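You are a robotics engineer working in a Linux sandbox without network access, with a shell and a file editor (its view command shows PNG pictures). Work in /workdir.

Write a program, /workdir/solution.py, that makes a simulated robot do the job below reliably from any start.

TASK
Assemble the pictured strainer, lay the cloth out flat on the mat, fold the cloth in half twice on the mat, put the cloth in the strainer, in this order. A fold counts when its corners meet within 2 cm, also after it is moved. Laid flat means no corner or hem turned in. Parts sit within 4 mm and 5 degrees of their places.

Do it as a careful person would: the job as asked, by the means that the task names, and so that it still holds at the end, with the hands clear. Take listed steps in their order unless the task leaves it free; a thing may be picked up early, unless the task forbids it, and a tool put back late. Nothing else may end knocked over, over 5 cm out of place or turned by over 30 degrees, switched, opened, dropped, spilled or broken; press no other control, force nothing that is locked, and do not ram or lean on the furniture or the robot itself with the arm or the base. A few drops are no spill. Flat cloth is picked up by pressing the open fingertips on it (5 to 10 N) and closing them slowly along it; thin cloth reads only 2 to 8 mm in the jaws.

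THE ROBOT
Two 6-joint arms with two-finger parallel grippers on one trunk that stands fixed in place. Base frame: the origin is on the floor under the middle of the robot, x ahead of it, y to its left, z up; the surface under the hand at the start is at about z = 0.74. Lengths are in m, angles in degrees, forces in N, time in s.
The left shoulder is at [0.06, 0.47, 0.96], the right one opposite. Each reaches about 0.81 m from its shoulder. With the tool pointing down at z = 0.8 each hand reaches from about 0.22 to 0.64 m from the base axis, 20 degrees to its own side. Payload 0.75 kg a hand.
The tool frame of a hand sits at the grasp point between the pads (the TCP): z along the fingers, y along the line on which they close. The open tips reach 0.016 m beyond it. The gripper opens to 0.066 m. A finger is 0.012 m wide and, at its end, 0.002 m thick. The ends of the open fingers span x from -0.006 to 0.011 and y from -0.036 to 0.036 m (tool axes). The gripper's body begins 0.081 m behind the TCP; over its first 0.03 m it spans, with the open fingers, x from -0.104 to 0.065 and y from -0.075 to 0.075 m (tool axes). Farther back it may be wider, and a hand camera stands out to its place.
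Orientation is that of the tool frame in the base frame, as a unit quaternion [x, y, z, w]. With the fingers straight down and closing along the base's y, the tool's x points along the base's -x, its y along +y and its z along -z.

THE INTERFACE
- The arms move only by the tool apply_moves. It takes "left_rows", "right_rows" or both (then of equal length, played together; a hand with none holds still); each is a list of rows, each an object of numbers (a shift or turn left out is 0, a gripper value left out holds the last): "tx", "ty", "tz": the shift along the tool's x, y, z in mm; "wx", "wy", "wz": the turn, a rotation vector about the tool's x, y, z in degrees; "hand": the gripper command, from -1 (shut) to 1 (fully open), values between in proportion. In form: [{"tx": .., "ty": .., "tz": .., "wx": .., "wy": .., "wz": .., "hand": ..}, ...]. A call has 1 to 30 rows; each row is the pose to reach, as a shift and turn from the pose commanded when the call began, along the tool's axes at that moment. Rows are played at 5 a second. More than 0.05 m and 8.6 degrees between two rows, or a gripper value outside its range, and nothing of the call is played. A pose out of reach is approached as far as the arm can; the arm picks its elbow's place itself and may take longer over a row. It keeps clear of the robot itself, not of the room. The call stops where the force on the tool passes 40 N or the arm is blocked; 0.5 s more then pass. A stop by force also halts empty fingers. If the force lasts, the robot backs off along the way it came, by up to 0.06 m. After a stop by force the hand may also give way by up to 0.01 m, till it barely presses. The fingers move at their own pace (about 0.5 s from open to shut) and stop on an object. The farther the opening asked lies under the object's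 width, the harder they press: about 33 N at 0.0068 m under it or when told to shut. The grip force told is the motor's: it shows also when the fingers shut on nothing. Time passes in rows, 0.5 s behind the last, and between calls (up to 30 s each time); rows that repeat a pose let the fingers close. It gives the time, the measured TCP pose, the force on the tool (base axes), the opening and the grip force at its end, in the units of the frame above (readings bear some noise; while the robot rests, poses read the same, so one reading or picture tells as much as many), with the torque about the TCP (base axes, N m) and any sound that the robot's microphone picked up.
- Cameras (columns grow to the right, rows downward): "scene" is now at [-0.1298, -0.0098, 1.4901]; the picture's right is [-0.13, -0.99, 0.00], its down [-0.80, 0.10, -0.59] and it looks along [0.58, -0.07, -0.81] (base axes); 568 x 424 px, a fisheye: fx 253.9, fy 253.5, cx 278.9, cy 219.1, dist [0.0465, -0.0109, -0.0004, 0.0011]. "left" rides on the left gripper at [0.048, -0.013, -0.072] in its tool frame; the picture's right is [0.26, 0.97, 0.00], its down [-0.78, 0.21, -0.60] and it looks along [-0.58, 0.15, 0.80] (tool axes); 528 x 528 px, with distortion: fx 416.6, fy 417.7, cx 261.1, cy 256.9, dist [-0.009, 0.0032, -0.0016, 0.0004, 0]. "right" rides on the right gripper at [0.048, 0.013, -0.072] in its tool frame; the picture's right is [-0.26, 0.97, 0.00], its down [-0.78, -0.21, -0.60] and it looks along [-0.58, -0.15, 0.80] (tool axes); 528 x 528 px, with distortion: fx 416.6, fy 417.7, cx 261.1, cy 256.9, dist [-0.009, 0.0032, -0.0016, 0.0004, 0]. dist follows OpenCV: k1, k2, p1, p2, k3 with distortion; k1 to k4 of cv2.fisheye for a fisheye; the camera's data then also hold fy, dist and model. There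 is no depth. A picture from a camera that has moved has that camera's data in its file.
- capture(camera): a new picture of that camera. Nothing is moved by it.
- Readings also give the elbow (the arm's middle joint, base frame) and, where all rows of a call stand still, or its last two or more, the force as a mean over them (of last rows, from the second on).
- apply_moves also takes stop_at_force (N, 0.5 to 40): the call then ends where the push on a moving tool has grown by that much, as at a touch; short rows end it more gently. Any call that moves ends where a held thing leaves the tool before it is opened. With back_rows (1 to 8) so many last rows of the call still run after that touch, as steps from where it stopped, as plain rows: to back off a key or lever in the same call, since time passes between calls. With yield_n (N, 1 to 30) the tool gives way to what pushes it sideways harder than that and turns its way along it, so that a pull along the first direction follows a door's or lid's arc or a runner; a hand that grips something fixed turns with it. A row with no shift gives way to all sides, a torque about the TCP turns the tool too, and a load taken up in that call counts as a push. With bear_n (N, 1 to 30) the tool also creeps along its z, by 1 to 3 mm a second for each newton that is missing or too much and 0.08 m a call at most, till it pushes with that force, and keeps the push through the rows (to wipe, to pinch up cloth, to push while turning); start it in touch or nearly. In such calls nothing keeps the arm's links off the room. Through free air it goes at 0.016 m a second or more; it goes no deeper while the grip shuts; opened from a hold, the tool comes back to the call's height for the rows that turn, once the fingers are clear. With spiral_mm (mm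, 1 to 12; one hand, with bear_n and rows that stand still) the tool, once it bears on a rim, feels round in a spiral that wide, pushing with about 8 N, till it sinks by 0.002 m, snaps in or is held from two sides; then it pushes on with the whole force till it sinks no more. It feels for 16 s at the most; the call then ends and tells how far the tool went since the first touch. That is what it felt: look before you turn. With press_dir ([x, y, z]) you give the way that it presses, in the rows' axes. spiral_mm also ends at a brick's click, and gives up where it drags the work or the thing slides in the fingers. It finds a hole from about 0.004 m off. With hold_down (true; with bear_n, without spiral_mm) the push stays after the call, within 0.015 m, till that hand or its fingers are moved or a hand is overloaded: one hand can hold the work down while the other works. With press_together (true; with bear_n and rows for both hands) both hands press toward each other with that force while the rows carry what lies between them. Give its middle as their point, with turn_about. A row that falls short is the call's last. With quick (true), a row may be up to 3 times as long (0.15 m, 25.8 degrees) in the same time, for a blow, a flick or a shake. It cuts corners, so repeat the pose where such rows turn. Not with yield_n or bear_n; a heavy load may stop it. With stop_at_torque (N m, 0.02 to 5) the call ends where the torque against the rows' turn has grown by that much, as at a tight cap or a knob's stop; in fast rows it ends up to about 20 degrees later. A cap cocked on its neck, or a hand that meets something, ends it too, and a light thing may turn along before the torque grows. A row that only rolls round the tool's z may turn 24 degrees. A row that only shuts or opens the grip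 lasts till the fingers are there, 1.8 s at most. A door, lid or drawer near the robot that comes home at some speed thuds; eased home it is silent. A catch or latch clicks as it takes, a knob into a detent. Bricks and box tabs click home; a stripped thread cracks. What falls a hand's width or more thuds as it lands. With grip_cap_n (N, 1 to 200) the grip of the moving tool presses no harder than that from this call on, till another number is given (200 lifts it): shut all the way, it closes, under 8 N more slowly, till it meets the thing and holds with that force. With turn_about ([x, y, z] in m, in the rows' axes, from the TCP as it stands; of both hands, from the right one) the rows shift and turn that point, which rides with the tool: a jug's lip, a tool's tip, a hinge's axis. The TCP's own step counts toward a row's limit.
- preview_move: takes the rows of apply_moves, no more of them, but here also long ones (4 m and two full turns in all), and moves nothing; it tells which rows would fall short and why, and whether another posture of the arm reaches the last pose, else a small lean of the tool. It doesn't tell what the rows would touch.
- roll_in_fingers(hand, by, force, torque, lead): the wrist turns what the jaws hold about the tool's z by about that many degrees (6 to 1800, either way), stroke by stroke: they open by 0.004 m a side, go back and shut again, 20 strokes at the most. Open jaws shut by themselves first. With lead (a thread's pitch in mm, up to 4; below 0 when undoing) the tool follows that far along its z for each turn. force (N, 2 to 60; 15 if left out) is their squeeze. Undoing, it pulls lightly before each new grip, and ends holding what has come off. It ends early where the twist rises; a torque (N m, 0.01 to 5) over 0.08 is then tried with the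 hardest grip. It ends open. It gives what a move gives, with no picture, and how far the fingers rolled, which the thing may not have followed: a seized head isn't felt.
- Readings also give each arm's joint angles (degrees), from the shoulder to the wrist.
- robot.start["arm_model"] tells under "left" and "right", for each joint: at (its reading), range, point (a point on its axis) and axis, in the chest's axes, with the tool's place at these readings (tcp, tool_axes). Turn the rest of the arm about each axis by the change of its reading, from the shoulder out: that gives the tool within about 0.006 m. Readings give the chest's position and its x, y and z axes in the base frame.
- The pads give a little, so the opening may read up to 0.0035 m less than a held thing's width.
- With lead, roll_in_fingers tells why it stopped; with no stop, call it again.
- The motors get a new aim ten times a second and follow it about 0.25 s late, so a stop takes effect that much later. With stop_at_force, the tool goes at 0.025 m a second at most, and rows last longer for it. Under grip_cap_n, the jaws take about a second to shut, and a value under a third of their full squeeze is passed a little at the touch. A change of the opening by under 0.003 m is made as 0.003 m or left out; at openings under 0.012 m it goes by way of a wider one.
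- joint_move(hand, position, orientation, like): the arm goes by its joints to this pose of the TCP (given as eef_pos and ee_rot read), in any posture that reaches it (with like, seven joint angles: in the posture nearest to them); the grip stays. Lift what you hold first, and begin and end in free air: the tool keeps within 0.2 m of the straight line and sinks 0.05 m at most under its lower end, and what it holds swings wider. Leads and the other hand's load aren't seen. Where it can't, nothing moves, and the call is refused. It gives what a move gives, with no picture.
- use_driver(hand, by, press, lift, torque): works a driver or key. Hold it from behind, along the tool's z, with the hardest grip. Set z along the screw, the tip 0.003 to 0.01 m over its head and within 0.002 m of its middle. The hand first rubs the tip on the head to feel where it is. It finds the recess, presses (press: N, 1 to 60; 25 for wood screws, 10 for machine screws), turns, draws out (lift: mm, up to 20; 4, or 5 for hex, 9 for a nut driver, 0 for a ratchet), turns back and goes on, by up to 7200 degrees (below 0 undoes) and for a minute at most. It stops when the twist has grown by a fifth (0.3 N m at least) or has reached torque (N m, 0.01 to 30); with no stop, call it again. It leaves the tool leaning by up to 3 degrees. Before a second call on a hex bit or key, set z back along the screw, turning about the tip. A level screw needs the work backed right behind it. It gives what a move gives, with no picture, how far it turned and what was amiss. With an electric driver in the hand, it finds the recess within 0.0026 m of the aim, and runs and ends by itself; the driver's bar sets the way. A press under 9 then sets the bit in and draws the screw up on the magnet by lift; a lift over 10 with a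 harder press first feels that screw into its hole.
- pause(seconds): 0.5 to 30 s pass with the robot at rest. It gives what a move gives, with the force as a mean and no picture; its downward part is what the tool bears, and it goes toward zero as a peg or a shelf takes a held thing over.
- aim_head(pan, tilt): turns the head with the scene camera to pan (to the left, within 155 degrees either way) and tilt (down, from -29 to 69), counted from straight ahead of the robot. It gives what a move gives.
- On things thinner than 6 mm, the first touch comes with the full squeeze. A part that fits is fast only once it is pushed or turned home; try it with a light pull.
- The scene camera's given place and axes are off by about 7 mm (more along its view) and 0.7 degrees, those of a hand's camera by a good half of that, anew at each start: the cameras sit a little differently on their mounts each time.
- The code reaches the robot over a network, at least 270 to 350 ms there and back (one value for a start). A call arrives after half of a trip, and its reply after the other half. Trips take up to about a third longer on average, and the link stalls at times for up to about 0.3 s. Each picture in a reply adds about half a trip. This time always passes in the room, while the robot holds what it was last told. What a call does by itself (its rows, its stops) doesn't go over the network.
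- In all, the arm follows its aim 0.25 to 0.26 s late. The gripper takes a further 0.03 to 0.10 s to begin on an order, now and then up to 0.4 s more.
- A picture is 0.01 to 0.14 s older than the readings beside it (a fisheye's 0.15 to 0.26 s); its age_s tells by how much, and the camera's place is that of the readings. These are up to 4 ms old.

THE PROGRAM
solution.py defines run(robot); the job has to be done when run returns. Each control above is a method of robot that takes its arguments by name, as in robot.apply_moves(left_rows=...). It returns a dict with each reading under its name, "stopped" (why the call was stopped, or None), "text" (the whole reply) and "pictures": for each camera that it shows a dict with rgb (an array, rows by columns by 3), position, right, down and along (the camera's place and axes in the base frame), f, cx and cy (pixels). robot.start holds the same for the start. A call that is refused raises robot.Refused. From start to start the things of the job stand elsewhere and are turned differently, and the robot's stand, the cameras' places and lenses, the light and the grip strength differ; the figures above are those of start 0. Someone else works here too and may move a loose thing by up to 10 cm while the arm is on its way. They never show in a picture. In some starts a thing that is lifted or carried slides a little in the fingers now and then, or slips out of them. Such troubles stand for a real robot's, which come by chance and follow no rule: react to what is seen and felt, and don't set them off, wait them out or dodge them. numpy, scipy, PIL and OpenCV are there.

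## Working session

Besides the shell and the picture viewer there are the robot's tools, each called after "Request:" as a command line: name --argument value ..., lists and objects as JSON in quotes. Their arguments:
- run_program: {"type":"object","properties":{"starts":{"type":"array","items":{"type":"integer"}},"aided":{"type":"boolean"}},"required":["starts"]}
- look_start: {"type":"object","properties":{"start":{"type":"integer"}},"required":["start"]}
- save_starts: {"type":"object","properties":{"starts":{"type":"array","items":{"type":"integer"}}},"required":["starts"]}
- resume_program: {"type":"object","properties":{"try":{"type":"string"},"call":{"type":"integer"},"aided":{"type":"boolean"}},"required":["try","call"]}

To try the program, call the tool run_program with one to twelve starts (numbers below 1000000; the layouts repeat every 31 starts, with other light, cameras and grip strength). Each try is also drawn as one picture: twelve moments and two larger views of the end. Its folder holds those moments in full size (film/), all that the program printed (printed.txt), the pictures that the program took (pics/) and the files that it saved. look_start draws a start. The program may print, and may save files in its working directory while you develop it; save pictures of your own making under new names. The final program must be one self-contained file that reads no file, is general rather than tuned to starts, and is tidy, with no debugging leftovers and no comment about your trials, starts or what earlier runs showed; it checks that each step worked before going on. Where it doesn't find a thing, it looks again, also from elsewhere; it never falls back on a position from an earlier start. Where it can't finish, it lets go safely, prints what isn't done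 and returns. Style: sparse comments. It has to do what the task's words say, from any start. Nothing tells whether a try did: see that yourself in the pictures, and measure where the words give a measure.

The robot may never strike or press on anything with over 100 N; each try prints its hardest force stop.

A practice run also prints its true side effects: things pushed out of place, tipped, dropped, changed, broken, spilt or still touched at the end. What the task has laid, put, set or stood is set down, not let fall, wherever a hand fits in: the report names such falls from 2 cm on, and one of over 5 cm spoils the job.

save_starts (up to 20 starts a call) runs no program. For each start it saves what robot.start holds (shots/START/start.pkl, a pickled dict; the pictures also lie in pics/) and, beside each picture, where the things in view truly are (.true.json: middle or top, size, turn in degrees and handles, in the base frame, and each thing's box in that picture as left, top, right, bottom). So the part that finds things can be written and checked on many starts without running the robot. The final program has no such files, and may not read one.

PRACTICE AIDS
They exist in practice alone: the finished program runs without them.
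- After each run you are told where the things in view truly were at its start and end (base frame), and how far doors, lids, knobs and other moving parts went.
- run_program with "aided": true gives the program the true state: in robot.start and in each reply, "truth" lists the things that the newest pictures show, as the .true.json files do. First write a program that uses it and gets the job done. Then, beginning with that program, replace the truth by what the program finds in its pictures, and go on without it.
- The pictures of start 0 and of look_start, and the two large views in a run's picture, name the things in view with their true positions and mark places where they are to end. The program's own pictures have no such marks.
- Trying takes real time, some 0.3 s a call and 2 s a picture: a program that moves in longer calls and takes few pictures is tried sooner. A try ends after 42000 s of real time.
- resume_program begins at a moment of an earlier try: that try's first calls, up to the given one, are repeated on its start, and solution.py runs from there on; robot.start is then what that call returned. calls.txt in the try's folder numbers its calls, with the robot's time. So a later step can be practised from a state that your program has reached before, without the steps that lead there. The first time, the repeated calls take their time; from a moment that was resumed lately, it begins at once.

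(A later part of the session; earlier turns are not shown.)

```bash
cd /workdir && cat src/40_parts.py src/50_assembly.py
```

```text
# ---------------------------------------------------------------- the parts of the strainer

def mirrored(*boxes):
    """The boxes and their mirror images in y."""
    return list(boxes) + [[(a[0], -b[1], a[2]), (b[0], -a[1], b[2])] for a, b in boxes]


def frame(outer, inner, low, high):
    return mirrored([(-outer, inner, low), (outer, outer, high)]) + [
        [(inner, -outer, low), (outer, outer, high)], [(-outer, -outer, low), (-inner, outer, high)]]


def off_notches(p):
    return (np.abs(p[:, :2]).min(1) < 100) & ((np.abs(p[:, 0]) > 100) | (np.abs(wrap(p[:, 0], 75)) > 13))


def lit_blue(view):
    return blueness(view) + view.light


def lit_wood(view):
    return 0.5 * woodiness(view) + view.light


# Each part's origin is in the middle of its underside. Rails and notches run along y.
DISH = Shape(frame(120, 113, 0, 50), blueness)
DISH_RIM = Shape([[(-120, -120, 47.5), (120, 120, 48)], [(-118, -118, 48), (118, 118, 50)]], lit_blue, off_notches)
RAIL = Shape([[(-8, -136, 8), (8, 136, 24)]] + mirrored([(-8, 122, 0), (8, 136, 8)], [(-8, 110, 24), (8, 136, 34)]), woodiness)
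SIEVE = Shape(frame(108, 101, 0, 36), woodiness, lambda p: (np.abs(p[:, :2]).max(1) > 107) & ((p[:, 2] > 1) | off_notches(p)))
SIEVE_RIM = Shape(frame(108, 101, 35.5, 36), lit_wood, lambda p: (p[:, 2] > 35.9) & (np.abs(p[:, :2]).max(1) < 102))
RAIL_SEATS = [pose([x + 0.0012, 0.0006, 0.034]) for x in (-0.075, 0, 0.075)]
SIEVE_SEAT = pose([0, 0, 0.051])
MESH_HEIGHT = 0.011


def dish_in(views, centre, half_x, half_y):
    plan = Plan(at(centre, TABLE + 0.04), half_x, half_y, 0.004)
    image = cv2.morphologyEx(hull(plan, views, blueness), cv2.MORPH_CLOSE, disc(5))
    bands = [(1, 0, 116, 0, 116), (-0.4, 128, 148, 0, 116), (-0.4, 0, 116, 128, 148)]
    return best_pose(plan, *search(plan, image, bands, range(-42, 45, 3)))


def find_dish(rig, rails):
    """The dish's pose, and a picture from above it. The rails are those seated on it."""
    for tilt in (45, 52):
        rig.take(rig.robot.aim_head(pan=0, tilt=tilt))
        T, score = dish_in([rig.look()], [0.48, -0.2], 0.26, 0.5)
        if score > 0.3:
            views = rig.look_at(rig.right, at(T[:3, 3], 0.79), 0, -18, 0.37, -0.2)
            guesses = [shifted(T, [dx, 0, 0]) for dx in ((0, -0.03, 0.03, -0.06, 0.06) if rails else (0,))]
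            T, agree = max((fit([DISH_RIM], views, S, ON_TABLE, (0.02, 0.01, 0.004, 0.002), [(RAIL, S @ seat) for seat in rails])
                            for S in guesses), key=lambda found: found[1])
            dbg('dish', score, agree, T[:3, 3], heading(T[:, 0]), truth('stoneware dish'))  # DBG
            if agree > 0.4:
                return T, views
            rig.park(rig.right)
    raise Failed('the dish was not found')


def find_rails(views, dish, mat, count, others):
    """Up to count rails that stand on the table."""
    plan = Plan([0.58, dish[1, 3], TABLE + 0.018], 0.42, 0.42, 0.002)
    image = hull(plan, views, woodiness)
    image[np.abs(apply(inverse(mat), plan.points)[..., :2]).max(-1) < MAT_HALF] = 0
    bands = [(1, 0, 5, 0, 132), (-0.5, 14, 20, 0, 132), (-0.2, 0, 6, 142, 156)]
    score, angle = search(plan, image, bands, np.arange(-90, 90, 1.5))
    score[(np.abs(apply(inverse(dish), plan.points)[..., :2]).max(-1) < 0.125) | (plan.points[..., 0] < 0.28)] = 0
    rails = []
    for _ in range(count + 3):
        T, value = best_pose(plan, score, angle)
        own = apply(inverse(T), plan.points)
        score[(np.abs(own[..., 0]) < 0.014) & (np.abs(own[..., 1]) < 0.2)] = 0
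        if value < 0.5 or len(rails) == count:
            break
        T, agree = fit([RAIL], views, T, ON_TABLE, (0.008, 0.004, 0.002), others + [(RAIL, S) for S in rails])
        dbg('rail', value, agree, T[:3, 3], heading(T[:, 0]))  # DBG
        if agree > 0.3:
            rails.append(T)
    dbg_image('rails', np.uint8(image * 255))  # DBG
    return rails


def find_sieve(views, centre, z, half=0.3):
    """The sieve's pose, up to a quarter turn, where it stands at height z."""
    plan = Plan(at(centre, z + 0.036), half, half, 0.002)
    light, wood, seen = plan.map(views[0], views[0].light, woodiness(views[0]))
    ridge = ramp(light - cv2.morphologyEx(light, cv2.MORPH_ERODE, disc(4)), 0.1, 0.5) * wood * seen
    bands = [(0.5, 101, 108, 0, 104), (0.5, 0, 104, 101, 108), (-0.5, 0, 85, 0, 85)]
    T, score = best_pose(plan, *search(plan, ridge, bands, np.arange(-45, 45, 1.5)), z)
    T, agree = fit([SIEVE_RIM], views, T, ON_TABLE, (0.006, 0.003, 0.002))
    dbg_image('sieve', np.uint8(ridge * 255))  # DBG
    dbg('sieve', score, agree, T[:3, 3], heading(T[:, 0]), truth('strainer'))  # DBG
    return T if score > 0.3 and agree > 0.5 else None


def notch_contrast(views, sieve):
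    """How much darker or less wooden the notches' places are than the wall beside them, on the walls at +y and -y."""
    values = [0.0]
    for view, side in itertools.product(views, (1, -1)):
        if side * apply(inverse(sieve), view.eye)[1] < 0.16:
            continue
        for x in (-75, 0, 75):
            spots = [[[x + dx + fine, 108 * side, z] for fine in (-3, 0, 3) for z in (2.5, 4, 5.5)] for dx in (0, -17, 17)]
            pixels = view.project(apply(sieve, np.array(spots) / 1000))
            if view.sample(~view.hidden, pixels).min() > 0.99:
                notch, before, after = view.sample(view.light + 2 * view.red, pixels).mean(1)
                values.append(min(before, after) - notch)
    return np.median(values[1:] or values)


# ---------------------------------------------------------------- assembling

SQUARE_IN_HAND = np.r_[0.004, 0.008, 0.003, np.radians([4, 0.5, 2])]
IN_HAND = np.r_[0.004, 0.008, 0.003, np.radians([4, 12, 2])]
NEAR_SEAT = np.r_[0.004, 0.004, 0.004, np.radians([2, 6, 1.5])]


def finger_points(opening):
    return np.array([[x * (0.006 + 0.15 * back), side * (opening / 2 + outer * (0.002 + 0.42 * back)), TIP - back]
                     for back in np.arange(0, 0.07, 0.004) for side in (1, -1) for x in (1, -1) for outer in (0, 1)])


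def plan_grasp(arm, middle, looks, thickness, depth, rolls, obstacles, tilt=0):
    """The most upright reachable tool pose astride a bar that keeps the fingers off the obstacles, and its opening."""
    best = np.inf, None, None
    for look, roll, pitch in itertools.product(looks, rolls, range(-24, 25, 6)):
        cost = abs(roll) / 8 + abs(pitch) / 12
        R = turn(toward(look) * np.radians(tilt + roll)) @ tool_down(look, pitch)
        T = pose(middle + R[:, 2] * (depth - TIP), R)
        if cost > best[0] or any(arm.reach(S, margin=4) is None for S in (T, shifted(T, UP * 0.07), backed(T, 0.09))):
            continue
        opening = thickness * (np.cos(np.radians(roll)) + abs(np.sin(np.radians(roll)))) + 0.012
        room = min([1] + [shape.distance(S, apply(T, finger_points(opening))) for shape, S in obstacles])
        cost += 700 * max(0, 0.004 - room) + abs(arm.reach(T)[5]) / 10
        if cost < best[0]:
            best = cost, T, opening
    if best[1] is None:
        raise Failed(f'a part lies out of the {arm.name} arm\'s reach')
    return best[1:]


def squared(held):
    """A held rail's pose once its sides lie flat against the pads."""
    across = held[:3, 0] * np.sign(held[1, 0])
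    R = turn(unit(np.cross(across, [0, 1, 0])) * np.arccos(np.clip(across[1], -1, 1))) @ held[:3, :3]
    return pose(apply(held, [0, 0, 0.016]) * [1, 0, 1] - R[:, 2] * 0.016, R)


def offset(shape, A, B):
    return norm(apply(A, shape.points) - apply(B, shape.points)).max()


class Assembly:
    def __init__(self, rig, mat):
        self.rig, self.mat = rig, mat
        self.dish = None
        self.filled = []
        self.loose = []
        self.notch_heading = None
        self.side_yaws = [-62, -92]

    def fixed(self):
        return [(DISH, self.dish)] + [(RAIL, self.dish @ seat) for seat in self.filled]

    def stand_by(self):
        self.rig.travel({self.rig.left: pose([0.3, self.mat[1, 3] + 0.2, 1.0], tool_down(-65, 10))}, FULL_OPEN)

    def side_views(self, target):
        """The left hand's pictures from two sides of the dish. They renew its pose while no sieve hides its rim."""
        self.side_yaws.reverse()
        views = sum((self.rig.look_at(self.rig.left, target, yaw, 15, 0.37, 0) for yaw in self.side_yaws), [])
        dish, agree = fit([DISH_RIM], views, self.dish, ON_TABLE, (0.008, 0.004, 0.002), self.fixed()[1:])
        dbg('side dish', len(views), agree, mm(difference(dish, self.dish)))  # DBG
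        if agree > 0.25 and len(self.filled) < 3:
            self.dish = dish
        return views

    def close_on(self, arm, grasp, opening, widths):
        """Go down to the grasp and shut; if the jaws do not hold what they should, come back up."""
        rig = self.rig
        rig.move(arm, backed(grasp, 0.035), width=opening)
        rig.settle([arm], 0.0012, 0.7, 3)
        if rig.move(arm, grasp, step=0.012) and (rig.settle([arm], 0.0015, 0.7, 2) or rig.arrived(arm, 0.005, 2)):
            dbg('at grasp', mm(difference(arm.tool(), grasp)), arm.width, opening)  # DBG
            rig.grip([arm], 0)
            dbg('gripped', arm.width, arm.grip_force, mm(difference(arm.tool(), grasp)))  # DBG
            if widths[0] < arm.width < widths[1]:
                return True
            rig.grip([arm], opening)
        rig.move(arm, backed(grasp, 0.09))
        return False

    def let_go(self, arm, opening):
        self.rig.grip([arm], opening)
        self.rig.move(arm, backed(arm.tool(arm.goal), 0.04), step=0.015)
        self.rig.rise(arm, 0.07, FULL_OPEN)

    def measure_held(self, shapes, held, target):
        """The held part's pose in the right hand, or None if it is not seen there."""
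        views, tool = self.side_views(target), self.rig.right.tool()
        best, square = (0, None), shapes == [RAIL] and self.rig.right.width < 0.0165
        if square:
            held = squared(held)
        for slide, tilt in itertools.product((0, -0.02, 0.02), (0, -0.12, 0.12)):
            guess = tool @ pose([slide, 0, 0], turn([0, tilt, 0])) @ held
            part, agree = fit(shapes, views, guess, SQUARE_IN_HAND if square else IN_HAND, others=self.fixed())
            best = max(best, (agree, part), key=lambda b: b[0])
            if agree > 0.6:
                break
        dbg('held', best[0], best[1] is not None and mm(difference(best[1], tool @ held)))  # DBG
        return inverse(tool) @ best[1] if best[0] > 0.3 else None

    def lower_into(self, shapes, held, seat, hover):
        """Bring the held part over its seat, line it up and ease it in. False if it left the hand on the way."""
        rig, arm = self.rig, self.rig.right
        for _ in range(4):
            if not rig.move(arm, shifted(self.dish @ seat, UP * hover) @ inverse(held), step=0.03) or arm.width < 0.003:
                return False
            measured = self.measure_held(shapes, held, (self.dish @ seat)[:3, 3] + UP * 0.03)
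            if measured is None:
                continue
            change, held = offset(shapes[0], held, measured), measured
            if change > 0.015:
                continue
            rig.move(arm, shifted(self.dish @ seat, UP * 0.02) @ inverse(held), step=0.008)
            rig.settle([arm], 0.0009, 0.35, 3)
            if self.ease_in(held, self.dish @ seat):
                return True
            rig.rise(arm, hover)
        return rig.move(arm, shifted(self.dish @ seat, UP * 0.009) @ inverse(held), step=0.008)

    def ease_in(self, held, seat):
        """Down by a few millimetres at a time, with a wiggle that grows while the part is held up."""
        rig, arm = self.rig, self.rig.right
        height, stuck = 0.0155, 0
        for _ in range(14):
            level = shifted(seat, UP * max(height - 0.003, -0.001))
            size = 1 + 0.4 * stuck
            wiggle = [(0, 0, 0), (1.8, 0, 0), (0, 1.4, 0.7), (-1.8, 0, 0), (0, -1.4, -0.7), (0, 0, 0)]
            poses = [nudged(level, size * np.array([x / 1000, y / 1000, 0, 0, 0, np.radians(a)])) for x, y, a in wiggle]
            if not rig.move(arm, *(T @ inverse(held) for T in poses), step=0.01) or arm.width < 0.003:
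                return False
            before, height = height, (arm.tool() @ held)[2, 3] - seat[2, 3]
            dbg('eased', stuck, mm(difference(arm.tool() @ held, seat)))  # DBG
            if max(before, height) < 0.0017 or (before < 0.003 and height < 0.001):
                return True
            stuck = stuck + 1 if before - height < 0.001 else 0
            if stuck > 3:
                return height < 0.0018
        return False

    def inspect(self, shapes, seat):
        """Where the released part is seen (None if not near its seat), and whether it sits in the seat."""
        views = self.side_views((self.dish @ seat)[:3, 3] + UP * 0.02)
        part, agree = fit(shapes, views, self.dish @ seat, NEAR_SEAT, others=self.fixed())
        dbg('inspect', agree, mm(difference(part, self.dish @ seat)), offset(shapes[0], part, self.dish @ seat))  # DBG
        return (part, offset(shapes[0], part, self.dish @ seat) < 0.0035) if agree > 0.35 else (None, False)

    # ------------------------------------------------------------ rails

    def survey(self):
        rig = self.rig
        rig.park()
        self.dish, views = find_dish(rig, self.filled)
        for yaw, shift in ((-90, 0.0), (90, 0.05)):
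            views += rig.look_at(rig.right, [0.65, self.dish[1, 3] + shift, TABLE], yaw, -15, 0.42, -0.2)
        self.loose = find_rails(views, self.dish, self.mat, 3 - len(self.filled), self.fixed())
        self.loose.sort(key=lambda T: T[0, 3])
        dbg('true rails', [(t['centre'], t['yaw']) for t in truth('bearer rail') or []])  # DBG

    def take_rail(self, rail, spread):
        """Pick the rail up; returns its pose in the hand, or None."""
        rig, arm = self.rig, self.rig.right
        obstacles = self.fixed() + [(RAIL, T) for T in self.loose]

        def plan(rail):
            look = wrap(heading(rail[:, 0]), 180) - 90
            tilt = np.degrees(np.arctan2(np.cross(UP, rail[:3, 2]) @ toward(look), rail[2, 2]))
            return plan_grasp(arm, apply(rail, [0, 0, 0.016]), [look], 0.016, 0.0085, range(-44, 45, 4), obstacles, 0.6 * tilt)

        rig.travel({arm: backed(plan(rail)[0], 0.09)}, FULL_OPEN)
        seen, agree = fit([RAIL], [rig.look(arm)], rail, spread, (0.008, 0.004, 0.002), obstacles)
        dbg('rail again', agree, mm(difference(seen, rail)))  # DBG
        if agree < 0.4:
            return None
        grasp, opening = plan(seen)
        dbg('grasp', grasp[:3, 3], grasp[:3, 2], opening)  # DBG
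        if not self.close_on(arm, grasp, opening, (0.011, 0.025)):
            return None
        held = inverse(arm.tool()) @ seen
        if arm.width > 0.0165 and grasp[2, 2] > -0.9:
            # Caught by its edges at a slant: stand it where the hand can take it from above.
            nearer = shifted(grasp, [min(0, max(self.dish[0, 3] + 0.27 - seen[0, 3], -0.08)), 0, 0])
            rig.move(arm, shifted(grasp, UP * 0.008), shifted(nearer, UP * 0.008), nearer, step=0.01)
        elif rig.rise(arm, TABLE + 0.072 - seen[2, 3]):
            return squared(held) if arm.width < 0.0165 else held

    def place_rail(self, seat):
        rig, rail = self.rig, None
        for _ in range(8):
            spread = NEAR_SEAT
            if rail is None:
                if not self.loose:
                    self.survey()
                if not self.loose:
                    continue
                rail, spread = self.loose.pop(0), ON_TABLE
            self.stand_by()
            held, rail = self.take_rail(rail, spread), None
            if held is not None:
                self.lower_into([RAIL], held, seat, 0.034)
                self.let_go(rig.right, 0.03)
                rail, done = self.inspect([RAIL], seat)
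                if done:
                    self.filled.append(seat)
                    return
            if rail is None:
                self.let_go(rig.right, 0.03)
                self.loose = []
        raise Failed('a rail could not be set into its notches')

    # ------------------------------------------------------------ sieve

    def ground(self, p):
        return MAT_TOP if np.abs(apply(inverse(self.mat), p)[:2]).max() < MAT_HALF else TABLE

    def sight_sieve(self, arm, place, distance=0.36):
        for _ in range(2):
            views = self.rig.look_at(arm, at(place, 0.776), arm.bearing(place), -18, distance, -0.2)
            sieve = find_sieve(views, place, self.ground(place)) if views else None
            if sieve is None or norm(sieve[:2, 3] - place[:2]) < 0.06:
                break
            place = sieve[:3, 3]
        return sieve

    def notch_side(self, sieve):
        """The sieve's pose with the notched walls on its y axis."""
        options, views = [sieve, sieve @ pose([0, 0, 0], spin(90))], []
        for yaw in (45, 80, 15):
            look = yaw + heading(sieve[:, 0])
            views += self.rig.look_at(self.rig.left, sieve[:3, 3] - toward(look) * 0.08, look, 12, 0.33, 0)
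            contrasts = [notch_contrast(views, T) for T in options]
            dbg('notches', len(views), contrasts)  # DBG
            if abs(contrasts[0] - contrasts[1]) > 0.15:
                break
        return options[int(np.argmax(contrasts))]

    def take_sieve(self, arm, sieve, wall):
        """Grip the middle of a wall (its heading from the sieve's x); returns the sieve's pose in the hand, or None."""
        def plan(sieve):
            looks = heading(sieve[:, 0]) + wall + np.array([90, -90])
            return plan_grasp(arm, apply(sieve, toward(wall) * 0.1045 + UP * 0.026), looks, 0.012, 0.01, [0], [])

        self.rig.travel({arm: backed(plan(sieve)[0], 0.1)}, FULL_OPEN)
        seen, agree = fit([SIEVE_RIM], [self.rig.look(arm)], sieve, ON_TABLE, (0.006, 0.003, 0.002))
        dbg('sieve again', agree, mm(difference(seen, sieve)))  # DBG
        if agree > 0.4 and self.close_on(arm, *plan(seen), (0.003, 0.011)):
            return inverse(arm.tool()) @ seen

    def fetch_sieve(self, place):
        """The left hand stands the sieve on the mat, where the right hand reaches it, with its notches along y."""
        rig, arm = self.rig, self.rig.left
        for shift in (0.33, 0.1, 0.5) if self.notch_heading is None else (0.05, 0.33, 0.5):
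            sieve = self.sight_sieve(arm, self.mat[:3, 3] + [-0.06, shift, 0], 0.42)
            if sieve is not None:
                break
        else:
            return False
        if self.notch_heading is None:
            sieve = self.notch_side(sieve)
            rig.rise(arm, 0.06)
        elif abs(wrap(heading(sieve[:, 0]) - self.notch_heading, 180)) > 45:
            sieve = sieve @ pose([0, 0, 0], spin(90))
        if norm(apply(sieve, [0, 0.1, 0]) - arm.shoulder) > norm(apply(sieve, [0, -0.1, 0]) - arm.shoulder) or sieve[1, 1] < -0.8:
            sieve = sieve @ pose([0, 0, 0], spin(180))
        held = self.take_sieve(arm, sieve, 90)
        if held is None:
            return False
        start, high = arm.tool(arm.goal) @ held, MAT_TOP + 0.035
        clear = at([place[0, 3], self.mat[1, 3] + 0.03], high)
        turns = [pose(clear, spin(a)) for a in np.linspace(heading(start[:, 0]), heading(place[:, 0]), 5)]
        route = [shifted(start, UP * 0.04)] + turns + [shifted(place, UP * 0.035)]
        carried = rig.move(arm, *(T @ inverse(held) for T in route), step=0.025)
        dbg('carried', carried, arm.width, mm(difference(arm.tool(), arm.tool(arm.goal))))  # DBG
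        self.notch_heading = heading((arm.tool() @ held)[:, 0])
        if carried:
            rig.move(arm, place @ inverse(held), step=0.007, force=-2 * UP)
        self.let_go(arm, 0.026)
        return carried

    def place_sieve(self):
        rig, arm = self.rig, self.rig.right
        middle = self.mat[:3, 3]
        place = pose([middle[0] - 0.065, np.clip(0, middle[1] - 0.05, middle[1] + 0.05), MAT_TOP], self.dish[:3, :3])
        sieve = None
        for _ in range(8):
            if sieve is None:
                rig.park()
                if not self.fetch_sieve(place):
                    continue
                rig.park(rig.left)
                sieve = self.sight_sieve(arm, place[:3, 3])
                if sieve is None:
                    continue
            else:
                self.stand_by()
            held, sieve = self.take_sieve(arm, sieve, 180), None
            if held is None:
                continue
            if rig.rise(arm, TABLE + 0.095 - (arm.tool() @ held)[2, 3]):
                self.lower_into([SIEVE, SIEVE_RIM], held, SIEVE_SEAT, 0.04)
            self.let_go(arm, 0.024)
            sieve, done = self.inspect([SIEVE, SIEVE_RIM], SIEVE_SEAT)
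            if done:
                return
        raise Failed('the sieve could not be set on the rails')


def assemble(rig, mat):
    """Returns the sieve's pose."""
    work = Assembly(rig, mat)
    for seat in RAIL_SEATS:
        work.place_rail(seat)
    work.place_sieve()
    rig.park()
    return work.dish @ SIEVE_SEAT
```

```bash
cd /workdir && cat src/60_cloth_vision.py src/70_cloth.py
```

```text
# ---------------------------------------------------------------- seeing the cloth

SIDE = 0.27
Corner = collections.namedtuple('Corner', 'place inward angle doubt index')


def stripes(view):
    return ramp(view.red, 0.2, 0.5) * ramp(view.blue, -0.36, -0.26) * ~view.dark


def linen(view):
    """How much each pixel looks like the cloth. Paper is told from it by being a little bluer."""
    pale = ramp(view.blue, -0.34, -0.25) * ramp(view.red, -0.07, -0.01) * ramp(view.blue, 0.03, -0.02) * ~view.dark
    plain = (pale > 0.9) & (view.red < 0.1)
    striped = plain & (blur(stripes(view), 3) > 0.02)
    if striped.sum() < 30:
        return pale
    paper = plain & (blur((view.blue - np.median(view.blue[striped]) - 0.036) * plain, 2.5) > 0)
    paper = cv2.morphologyEx(np.uint8(paper), cv2.MORPH_OPEN, disc(2))
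    count, labels, stats, _ = cv2.connectedComponentsWithStats(paper)
    sheets = np.isin(labels, np.flatnonzero(stats[:, cv2.CC_STAT_AREA] > 500)) & (paper > 0)
    return pale * (1 - cv2.dilate(np.uint8(sheets), disc(3)))


def cloth_places(view):
    """Where the scene camera shows bright, faintly striped patches on the table, the likeliest first."""
    plan = Plan([0.51, 0, TABLE + 0.015], 0.28, 0.67, 0.003)
    pale, red, light, seen = plan.map(view, linen(view), view.red, view.light)
    patch = cv2.morphologyEx(np.uint8((pale > 0.5) & (light > np.median(light[seen]) + 0.1)), cv2.MORPH_OPEN, disc(3))
    count, labels, _, middles = cv2.connectedComponentsWithStats(patch)
    lines = ramp(red - cv2.morphologyEx(red, cv2.MORPH_OPEN, disc(3)), 0.03, 0.1) * cv2.erode(patch, disc(2))
    weights = np.bincount(labels.ravel(), lines.ravel(), count)
    return [plan.place(middles[i, ::-1]) for i in np.argsort(-weights)[:2] if weights[i] > 3]


def line_through(points):
    """A point on the line that fits the points, and its direction."""
    line = cv2.fitLine(np.float32(points[:, :2] * 1000), cv2.DIST_HUBER, 2, 0.01, 0.001).ravel().astype(float)
    return at(line[2:] / 1000, points[0, 2]), at(line[:2], 0)


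def crossing(a, b):
    return a[0] + a[1] * np.linalg.lstsq(np.c_[a[1], -b[1]], b[0] - a[0], rcond=None)[0][0]


class Sight:
    """The cloth's footprint as the views show it."""

    def __init__(self, views, centre, half=0.3, step=0.001):
        self.views = views
        for view in views:
            hands = cv2.morphologyEx(np.uint8(view.dark), cv2.MORPH_OPEN, disc(6))
            view.hidden = view.hidden | (cv2.dilate(hands, disc(8)) > 0)
        self.plan = plan = Plan(centre + UP * 0.001, half, half, step)
        mask = (blur(hull(plan, views, linen), 1) > 0.5).astype(np.uint8)
        mask = cv2.morphologyEx(cv2.morphologyEx(mask, cv2.MORPH_OPEN, disc(0.002 / step)), cv2.MORPH_CLOSE, disc(0.003 / step))
        self.maps = [plan.map(view, stripes(view), view.light) for view in views]
        red, seen = np.max([(red * seen, seen) for red, _, seen in self.maps], 0)
        count, labels = cv2.connectedComponents(mask)
        weights = np.bincount(labels.ravel(), red.ravel() * mask.ravel(), count)
        mask = np.uint8((labels == np.argmax(weights)) & (mask > 0))
        contours = cv2.findContours(mask, cv2.RETR_EXTERNAL, cv2.CHAIN_APPROX_NONE)[0]
        self.mask = cv2.drawContours(mask, contours, -1, 1, -1) > 0
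        self.outline = plan.place(contours[0][:, 0, ::-1]) if contours else np.zeros((0, 3))
        self.points = plan.points[self.mask]
        self.area = self.mask.sum() * (step / SIDE) ** 2
        self.found = self.area > 0.06 and weights.max() * step ** 2 > 5e-5
        self.middle = (self.points.min(0) + self.points.max(0)) / 2 if self.found else centre
        self.whole = self.found and plan.read(cv2.erode(np.uint8(seen), disc(3), borderValue=0), self.outline).mean() > 0.995
        dbg_sight(self)  # DBG

    def inward(self, p, radius=0.03):
        near = self.points[norm(self.points[:, :2] - p[:2]) < radius]
        return unit(at(near.mean(0) - p, 0))

    def gap(self, p):
        return norm(self.outline[:, :2] - p[:2]).min()

    def walk(self, start, steps):
        return self.outline[(start + np.asarray(steps)) % len(self.outline)]

    def shading(self, p):
        """How unevenly the cloth round p is lit: little where it lies flat."""
        near = (norm(self.plan.points[..., :2] - p[:2]) < 0.022) & (cv2.erode(np.uint8(self.mask), disc(1)) > 0)
        samples = [light[near & seen & (red < 0.05)] for red, light, seen in self.maps]
        return np.mean([sample.std() for sample in samples if len(sample) > 40] or [0.1])

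    def corners(self):
        """The convex corners of the outline, those most like a corner of flat cloth first."""
        out, reach = self.outline, 22
        back, ahead = unit(np.roll(out, reach, 0) - out), unit(np.roll(out, -reach, 0) - out)
        sharpness = np.where(self.plan.read(self.mask, out + unit(back + ahead) * 0.006) > 0.5, (back * ahead).sum(1), -1)
        found = []
        for i in np.flatnonzero((sharpness >= maximum_filter1d(sharpness, 2 * reach, mode='wrap')) & (sharpness > -0.7)):
            legs = [self.walk(i, way * np.arange(6, 34)) for way in (1, -1)]
            lines = [line_through(leg) for leg in legs]
            ways = [way * np.sign(way @ (leg[-1] - leg[0])) for (_, way), leg in zip(lines, legs)]
            rough = sum(np.abs(np.cross(leg - p, way)[:, 2]).mean() for (p, way), leg in zip(lines, legs))
            angle, place = np.degrees(np.arccos(np.clip(ways[0] @ ways[1], -1, 1))), crossing(*lines)
            blunt = min(self.gap(place), 0.015)
            doubt = abs(angle - 90) / 20 + blunt / 0.004 + rough / 0.002 + min(self.shading(out[i]), 0.1) / 0.025
            found.append(Corner(place if blunt < 0.005 else out[i], unit(ways[0] + ways[1]), angle, doubt, i))
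        return sorted(found, key=lambda corner: corner.doubt)

    def hems(self):
        """Pairs of corners joined by a straight edge as long as the cloth's side, the likeliest first."""
        found = []
        for a, b in itertools.permutations(self.corners, 2):
            edge = self.walk(a.index, np.arange((b.index - a.index) % len(self.outline) + 1))
            length, along = norm(b.place - a.place), unit(b.place - a.place)
            bow = np.abs(np.cross(edge - a.place, along)[:, 2]).max()
            if abs(length - SIDE) < 0.03 and bow < 0.025:
                found.append((abs(length - SIDE) / 0.006 + bow / 0.005 + (a.doubt + b.doubt) / 2, a, b))
        return sorted(found, key=lambda hem: hem[0])

    def quad(self):
        """The crossings of four straight lines along the outline: near left, near right, far right and far left."""
        box = np.array([at(p, self.plan.z) for p in cv2.boxPoints(cv2.minAreaRect(np.float32(self.outline[:, :2])))])
        for band in (0.03, 0.012, 0.008):
            lines = []
            for a, b in zip(box, np.roll(box, -1, 0)):
                along, across = ((self.outline - a) @ np.c_[unit(b - a), np.cross(unit(b - a), UP)]).T
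                near = self.outline[(np.abs(across) < band) & (np.abs(along - norm(b - a) / 2) < 0.42 * norm(b - a))]
                lines.append(line_through(np.r_[near, [a, b]]))
            box = np.array([crossing(lines[i - 1], lines[i]) for i in range(4)])
        return np.array(sorted(box, key=lambda p: (heading(p - box.mean(0)) - 90) % 360))

    def rectangle(self):
        """The quad's corners as the outline has them, its side lengths, and how far the outline strays from it."""
        quad = self.quad()
        ends = list(zip(quad, np.roll(quad, -1, 0)))
        marks = np.concatenate([np.linspace(a, b, 60) for a, b in ends])
        distances = norm(marks[:, None, :2] - self.outline[None, :, :2])
        stray = max(distances.min(0).max(), distances.min(1).max())
        places = [corner.place for corner in self.corners]
        corners = np.array([min(places + [p], key=lambda q: norm(q - p) or 0.012) for p in quad])
        return corners, np.array([norm(b - a) for a, b in ends]), stray


# ---------------------------------------------------------------- handling the cloth

PRESS = 6.0
EMPTY = 0.0007
SAFE_HEIGHT = 0.87
HAND = Shape([[(-8, -22, -30), (8, 22, 0)], [(-18, -46, -81), (18, 46, -30)], [(-35, -76, -102), (35, 76, -76)],
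              [(-122, -25, -150), (0, 25, -100)], [(30, -27, -100), (65, 27, -66)], [(-35, -35, -230), (35, 35, -100)]], None, spacing=15)
LEANS = np.array([np.zeros(3)] + [toward(way) * size for size in range(4, 62, 4) for way in range(0, 360, 30)])
# The open fingertips close along a heading and meet at the spot, while the hand slides that way by so much.
# Scoop lowers the finger that comes from outside; slack is how far the heading may be changed.
Pinch = collections.namedtuple('Pinch', 'spot closing opening slide scoop slack', defaults=(0, 0, 0))


def tips(T):
    return apply(T, [0, 0, TIP])


def hand_gap(A, B):
    return min(HAND.distance(A, apply(B, HAND.points)), HAND.distance(B, apply(A, HAND.points)))


def upright(T):
    """A tool's lean, as a rotation vector in degrees, and its orientation without it."""
    lean = unit(np.cross(T[:3, 2], UP)) * np.degrees(np.arccos(min(1, -T[2, 2])))
    return lean, turn(-np.radians(lean)) @ T[:3, :3]


def pairings(options):
    """Choices of one (cost, poses...) for each arm in which the hands keep apart: their costs and first poses, cheapest first."""
    for choice in sorted(itertools.product(*options.values()), key=lambda c: sum(option[0] for option in c)):
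        if len(choice) == 1 or all(hand_gap(A, B) > 0.012 for A, B in zip(choice[0][1:], choice[1][1:])):
            yield sum(option[0] for option in choice), {arm: option[1] for arm, option in zip(options, choice)}


def together(options):
    return next(pairings(options), (np.inf, None))


class Handling:
    """Looking at, pinching, carrying and releasing cloth with one hand or both."""

    def __init__(self, rig, mat, sieve):
        self.rig, self.mat, self.sieve = rig, mat, sieve
        self.middle = mat[:3, 3]
        dish = sieve @ inverse(SIEVE_SEAT)
        self.obstacles = [(DISH, dish), (SIEVE, sieve)] + [(RAIL, dish @ seat) for seat in RAIL_SEATS]
        self.holding = []

    def ground(self, p):
        if np.abs(apply(inverse(self.sieve), p)[:2]).max() < 0.101:
            return self.sieve[2, 3] + MESH_HEIGHT
        return MAT_TOP if np.abs(apply(inverse(self.mat), p)[:2]).max() < MAT_HALF else TABLE

    def crowding(self, T):
        """A cost for a hand close to the strainer, the table or what stands behind the mat; infinite if too close."""
        body = apply(T, HAND.points)
        low = body[body[:, 2] < 0.85]
        room = body[body[:, 0] > 0.22, 2].min(initial=1) - MAT_TOP + 0.005
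        if len(low):
            room = min([room] + [shape.distance(S, low) for shape, S in self.obstacles])
        behind = body[body[:, 1] < self.middle[1] + 0.3] - self.middle
        beyond = (behind[:, 0] - MAT_HALF - 0.15 * behind[:, 2]).max(initial=0)
        return np.inf if room < 0.003 else 100 * (max(0, 0.012 - room) + beyond)

    # ------------------------------------------------------------ free moves

    def apart(self, stages):
        """Whether the hands keep apart on free moves through the stages' poses."""
        joints = [{arm: arm.goal for arm in self.rig.arms}]
        for goals in stages:
            joints.append(joints[-1] | {arm: arm.reach(T, margin=0) for arm, T in goals.items()})
        return all(q is not None for qs in joints for q in qs.values()) and all(
            hand_gap(*(arm.tool(a[arm] + (b[arm] - a[arm]) * t) for arm in a)) > 0.005
            for a, b in zip(joints, joints[1:]) for t in np.linspace(0.1, 1, 12))

    def go(self, goals, widths=FULL_OPEN):
        """Free moves at a safe height that keep the hands apart."""
        rig = self.rig
        for arm in goals:
            if tips(arm.tool())[2] < SAFE_HEIGHT - 0.02:
                rig.rise(arm, SAFE_HEIGHT - tips(arm.tool(arm.goal))[2])
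        free = [arm for arm in rig.arms if arm not in self.holding]
        back = {arm: shifted(arm.tool(arm.goal), [0, 0.09 * arm.side, 0.01]) for arm in free}
        short = {arm: shifted(T, [0, 0.09 * arm.side, 0.01]) for arm, T in goals.items()}
        parked = {arm: rig.parked(arm) for arm in free}
        ways = [[goals], [short, goals], [back, goals], [back, short, goals], [parked, goals], [parked, short, goals]]
        dbg('NO WAY') if not any(map(self.apart, ways)) else None  # DBG
        for way in (next(filter(self.apart, ways), ways[-2]), ways[-2]):
            if all(rig.travel(stage, widths) for stage in way):
                return
        raise Failed('the hands are in each other\'s way')

    def viewpoints(self, arm, centre, radius, shares=(1, 0.6, 0.2)):
        """Costs and poses from which the hand camera sees a circle on the table, steeply and whole."""
        marks = centre + np.array([toward(way) * radius * size for way in range(0, 360, 30) for size in (0.6, 1)])
        found = []
        for share, lean, row in itertools.product(shares, range(-18, 31, 6), (-0.2, -0.1, 0)):
            T = arm.viewpoint(centre, tool_down(arm.bearing(centre) * share + 70 * min(share, 0), lean), 0.12 + 1.7 * radius, row)
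            if T[2, 3] > SAFE_HEIGHT + 0.05 and arm.reach(T, margin=4) is not None:
                own = apply(inverse(T @ arm.mount), marks)
                seen = View.sample(~arm.fingers, own[:, :2] / own[:, 2:] * arm.lens[0] + arm.lens[1])
                found.append((lean / 20 + 10 * (1 - seen.mean()) + self.crowding(T), T))
        return sorted(found, key=lambda option: option[0])[:20]

    def look(self, centre, radius=0.19):
        """Two pictures of the cloth's place: one from each free hand, or both from the hand that gets there."""
        centre = at(centre, self.ground(centre))
        options = {arm: self.viewpoints(arm, centre, radius) for arm in self.rig.arms if arm not in self.holding}
        options = {arm: found for arm, found in options.items() if found}
        if len(options) == 2 and abs(centre[1]) < 0.2 and together(options)[1]:
            self.go(together(options)[1])
            return Sight([self.rig.look(arm) for arm in options], centre)
        views = []
        for arm in sorted(options, key=lambda arm: options[arm][0][0] - arm.side * centre[1] * 10)[:1]:
            for found in (options[arm], [] if self.holding else self.viewpoints(arm, centre, radius, (-arm.side, arm.side * 0.01 - 0.8))):
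                for _, T in found[:1]:
                    self.go({arm: T})
                    views.append(self.rig.look(arm))
        if not views:
            raise Failed('no hand camera gets to see the cloth')
        return Sight(views, centre)

    def find(self, guess=None, radius=0.19):
        """A sight of the whole cloth."""
        def places():
            if guess is not None:
                yield guess
            self.rig.park()
            yield from cloth_places(self.rig.look())
            yield from (self.middle + [dx, dy, 0] for dx, dy in ((0.08, 0.33), (0, 0), (-0.05, -0.325), (0, 0.55)))

        for place in places():
            with contextlib.suppress(Failed):
                sight = self.look(place, radius)
                if sight.found and not sight.whole:
                    sight = self.look(sight.middle, 0.22)
                if sight.found:
                    return sight
        raise Failed('the cloth was not found')

    # ------------------------------------------------------------ planning

    def grips(self, arm, pinch, flip):
        """Costs and tool poses for the pinch, with the hand camera on one side of the closing line."""
        found = []
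        for swerve, lean in itertools.product(np.arange(-pinch.slack, pinch.slack + 1, 15), range(-44, 45, 4)):
            closing = pinch.closing + swerve
            R = turn(np.cross(toward(closing), UP) * np.radians(pinch.scoop)) @ tool_down(closing + flip, lean)
            height = self.ground(pinch.spot) + 0.006 * abs(R[2, 0]) + pinch.opening / 2 * abs(R[2, 1])
            end = pose(at(pinch.spot, height) - R[:, 2] * TIP, R)
            T = shifted(end, -toward(closing) * pinch.slide)
            if all(arm.reach(S, margin=2) is not None for S in (T, backed(T, 0.05), end)):
                cost = abs(swerve) / 15 + abs(lean) / 20 + abs(wrap(closing + flip - arm.bearing(pinch.spot))) / 120 + self.crowding(T)
                found += [(cost, T, end)] * bool(cost < np.inf and self.crowding(end) < np.inf)
        return found

    def holds(self, arm, point, before, swing, lean):
        """Costs and poses with the fingertips at point that follow the pose before, turned by swing and leaned as wanted."""
        leaned, R = upright(before)
        roll = arm.reach(before, margin=-3)[5]
        twists = (0, 9, -9) if abs(roll) > 2.6 else (0,)
        costs = norm(LEANS - lean) / 10 + (norm(LEANS - leaned) / 12) ** 2
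        for i, twist in itertools.product(np.argsort(costs), twists):
            S = turn(np.radians(LEANS[i])) @ spin(swing + twist) @ R
            T = pose(point - S[:, 2] * TIP, S)
            joints = arm.reach(T, margin=2)
            if joints is not None and abs(joints[5] - roll) < 2.8 and self.crowding(T) < 2:
                yield costs[i] + abs(twist) / 10, T

    def plan(self, poses, routes, turns=None, lean=0):
        """Cost and poses that take the fingertips through the routes, turning them about the vertical by so many degrees."""
        begin = {arm: arm.reach(T, margin=-3) for arm, T in poses.items()}
        if any(q is None for q in begin.values()):
            return np.inf, None
        total, legs = 0, []
        for i in range(len(next(iter(routes.values())))):
            for count in (1, 20, 90):
                cost, leg = together({arm: list(itertools.islice(self.holds(
                    arm, np.array(routes[arm][i], float), T, np.diff(turns[arm], prepend=0)[i] if turns else 0, lean), count))
                    for arm, T in poses.items()})
                if leg:
                    break
            else:
                return np.inf, None
            total, poses, legs = total + cost, leg, legs + [leg]
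        try:
            self.rig.lines({arm: [leg[arm] for leg in legs] for arm in poses}, 0.03, begin)
        except Failed:
            return np.inf, None
        return total / len(legs), legs

    def choose(self, pinches, routes=None, turns=None):
        """The cost and the poses of the best way to make the pinches and then follow the routes."""
        options = {(arm, flip): self.grips(arm, pinch, flip) for arm, pinch in pinches.items() for flip in (90, -90)}
        best = np.inf, None
        for flips in itertools.product((90, -90), repeat=len(pinches)):
            for cost, poses in itertools.islice(pairings({arm: options[arm, flip] for arm, flip in zip(pinches, flips)}), 0, 12, 4):
                if cost < best[0] and self.way_up(poses):
                    cost += self.plan(poses, routes, turns)[0] if routes else 0
                    best = min(best, (cost, poses), key=lambda b: b[0])
                    if cost < np.inf:
                        break
        return best

    # ------------------------------------------------------------ touching

    def way_up(self, poses, sweep=np.zeros(3)):
        """Routes that take the hands from these poses, after a level sweep, up to a safe height."""
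        routes = {}
        for arm, T in poses.items():
            p, back = tips(T) + sweep, at(-T[:3, 2], 0)
            routes[arm] = [p, p + back * 0.02 + UP * 0.035, at(p + back * 0.06, max(SAFE_HEIGHT, p[2] + 0.06))][0 if sweep.any() else 1:]
        legs = self.plan(poses, routes)[1]
        return legs and {arm: [leg[arm] for leg in legs] for arm in poses}

    def pinch(self, pinches, poses):
        """Press the open fingertips down and close them slowly. True if every hand then holds cloth."""
        rig, arms = self.rig, list(poses)
        above = self.way_up(poses)
        self.go({arm: above[arm][-1] for arm in arms}, {arm: pinches[arm].opening for arm in arms})
        rig.follow({arm: [above[arm][0], backed(T, 0.016)] for arm, T in poses.items()}, 0.025)
        rig.settle(arms, 0.002, 1, 2)
        self.holding += arms
        if rig.stopped or not rig.follow({arm: [shifted(T, -UP * 0.001)] for arm, T in poses.items()}, 0.006):
            return False
        rig.play({arm: [arm.goal] * 2 for arm in arms}, None, dict.fromkeys(arms, np.outer([0.5, 1], -PRESS * UP)))
        dbg('pressed', [(arm.name, mm(difference(arm.tool(), T)), last_force(arm), np.round(T[:3, 0], 1), int(norm(upright(T)[0]))) for arm, T in poses.items()])  # DBG
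        shares = np.linspace(0, 1, 6)[1:]
        routes = {arm: [shifted(T, at(pinches[arm].spot - tips(T), -pinches[arm].opening / 2 * abs(T[2, 1])) * s) for s in shares]
                  for arm, T in poses.items()}
        rig.play(rig.lines(routes, 0.05), {arm: pinches[arm].opening * (1 - shares) for arm in arms}, dict.fromkeys(arms, -PRESS * UP))
        dbg('pinched', [(arm.name, arm.width, mm(difference(arm.tool(), routes[arm][-1]))[:3]) for arm in arms])  # DBG
        return self.has_cloth()

    def has_cloth(self):
        return not self.rig.stopped and all(arm.width > EMPTY for arm in self.holding)

    def held_at(self):
        return {arm: tips(arm.tool(arm.goal)) for arm in self.holding}

    def carry(self, routes, turns=None, step=0.025, lean=0):
        """Take the fingertips through the routes. True if the cloth is still held at the end."""
        legs = self.plan({arm: arm.tool(arm.goal) for arm in routes}, routes, turns, lean)[1]
        if legs is None:
            raise Failed('the hands do not reach the cloth\'s place')
        self.rig.follow({arm: [leg[arm] for leg in legs] for arm in routes}, step)
        return self.has_cloth()

    def release(self, way=np.zeros(3), opening=0.03, sweep=0.0, lift=0.0):
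        """Open while the hands move along way, which unrolls the pinched hem, and rise."""
        rig, arms = self.rig, self.holding
        self.holding = []
        shares = np.linspace(0, 1, 4)[1:]
        poses = {arm: arm.tool(arm.goal) for arm in arms}
        legs = self.plan(poses, {arm: [tips(T) + way * opening / 2 + UP * lift] for arm, T in poses.items()})[1] or [poses]
        routes = {arm: [nudged(T, difference(legs[0][arm], T) * s) for s in shares] for arm, T in poses.items()}
        paths = rig.lines(routes, 0.05)
        rig.play(paths, {arm: np.linspace(0, opening, len(path) + 1)[1:] for arm, path in paths.items()})
        dbg_cloth('opened', self, DBG.get('pairs'))  # DBG
        poses = {arm: arm.tool(arm.goal) for arm in arms}
        rig.follow(self.way_up(poses, way * sweep) or self.way_up(poses) or {arm: [shifted(T, UP * 0.1)] for arm, T in poses.items()}, 0.018)

    def put_down(self):
        """Lower whatever the hands still hold, and let go."""
        points = self.held_at()
        with contextlib.suppress(Failed):
            if max(p[2] for p in points.values()) > MAT_TOP + 0.03:
                low = {arm: np.clip(at(p, 0), self.middle + [-0.12, -0.12, 0.02], self.middle + [0.1, 0.35, 0.02]) for arm, p in points.items()}
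                self.carry({arm: [at(low[arm], p[2]), low[arm]] for arm, p in points.items()})
        self.release()
```

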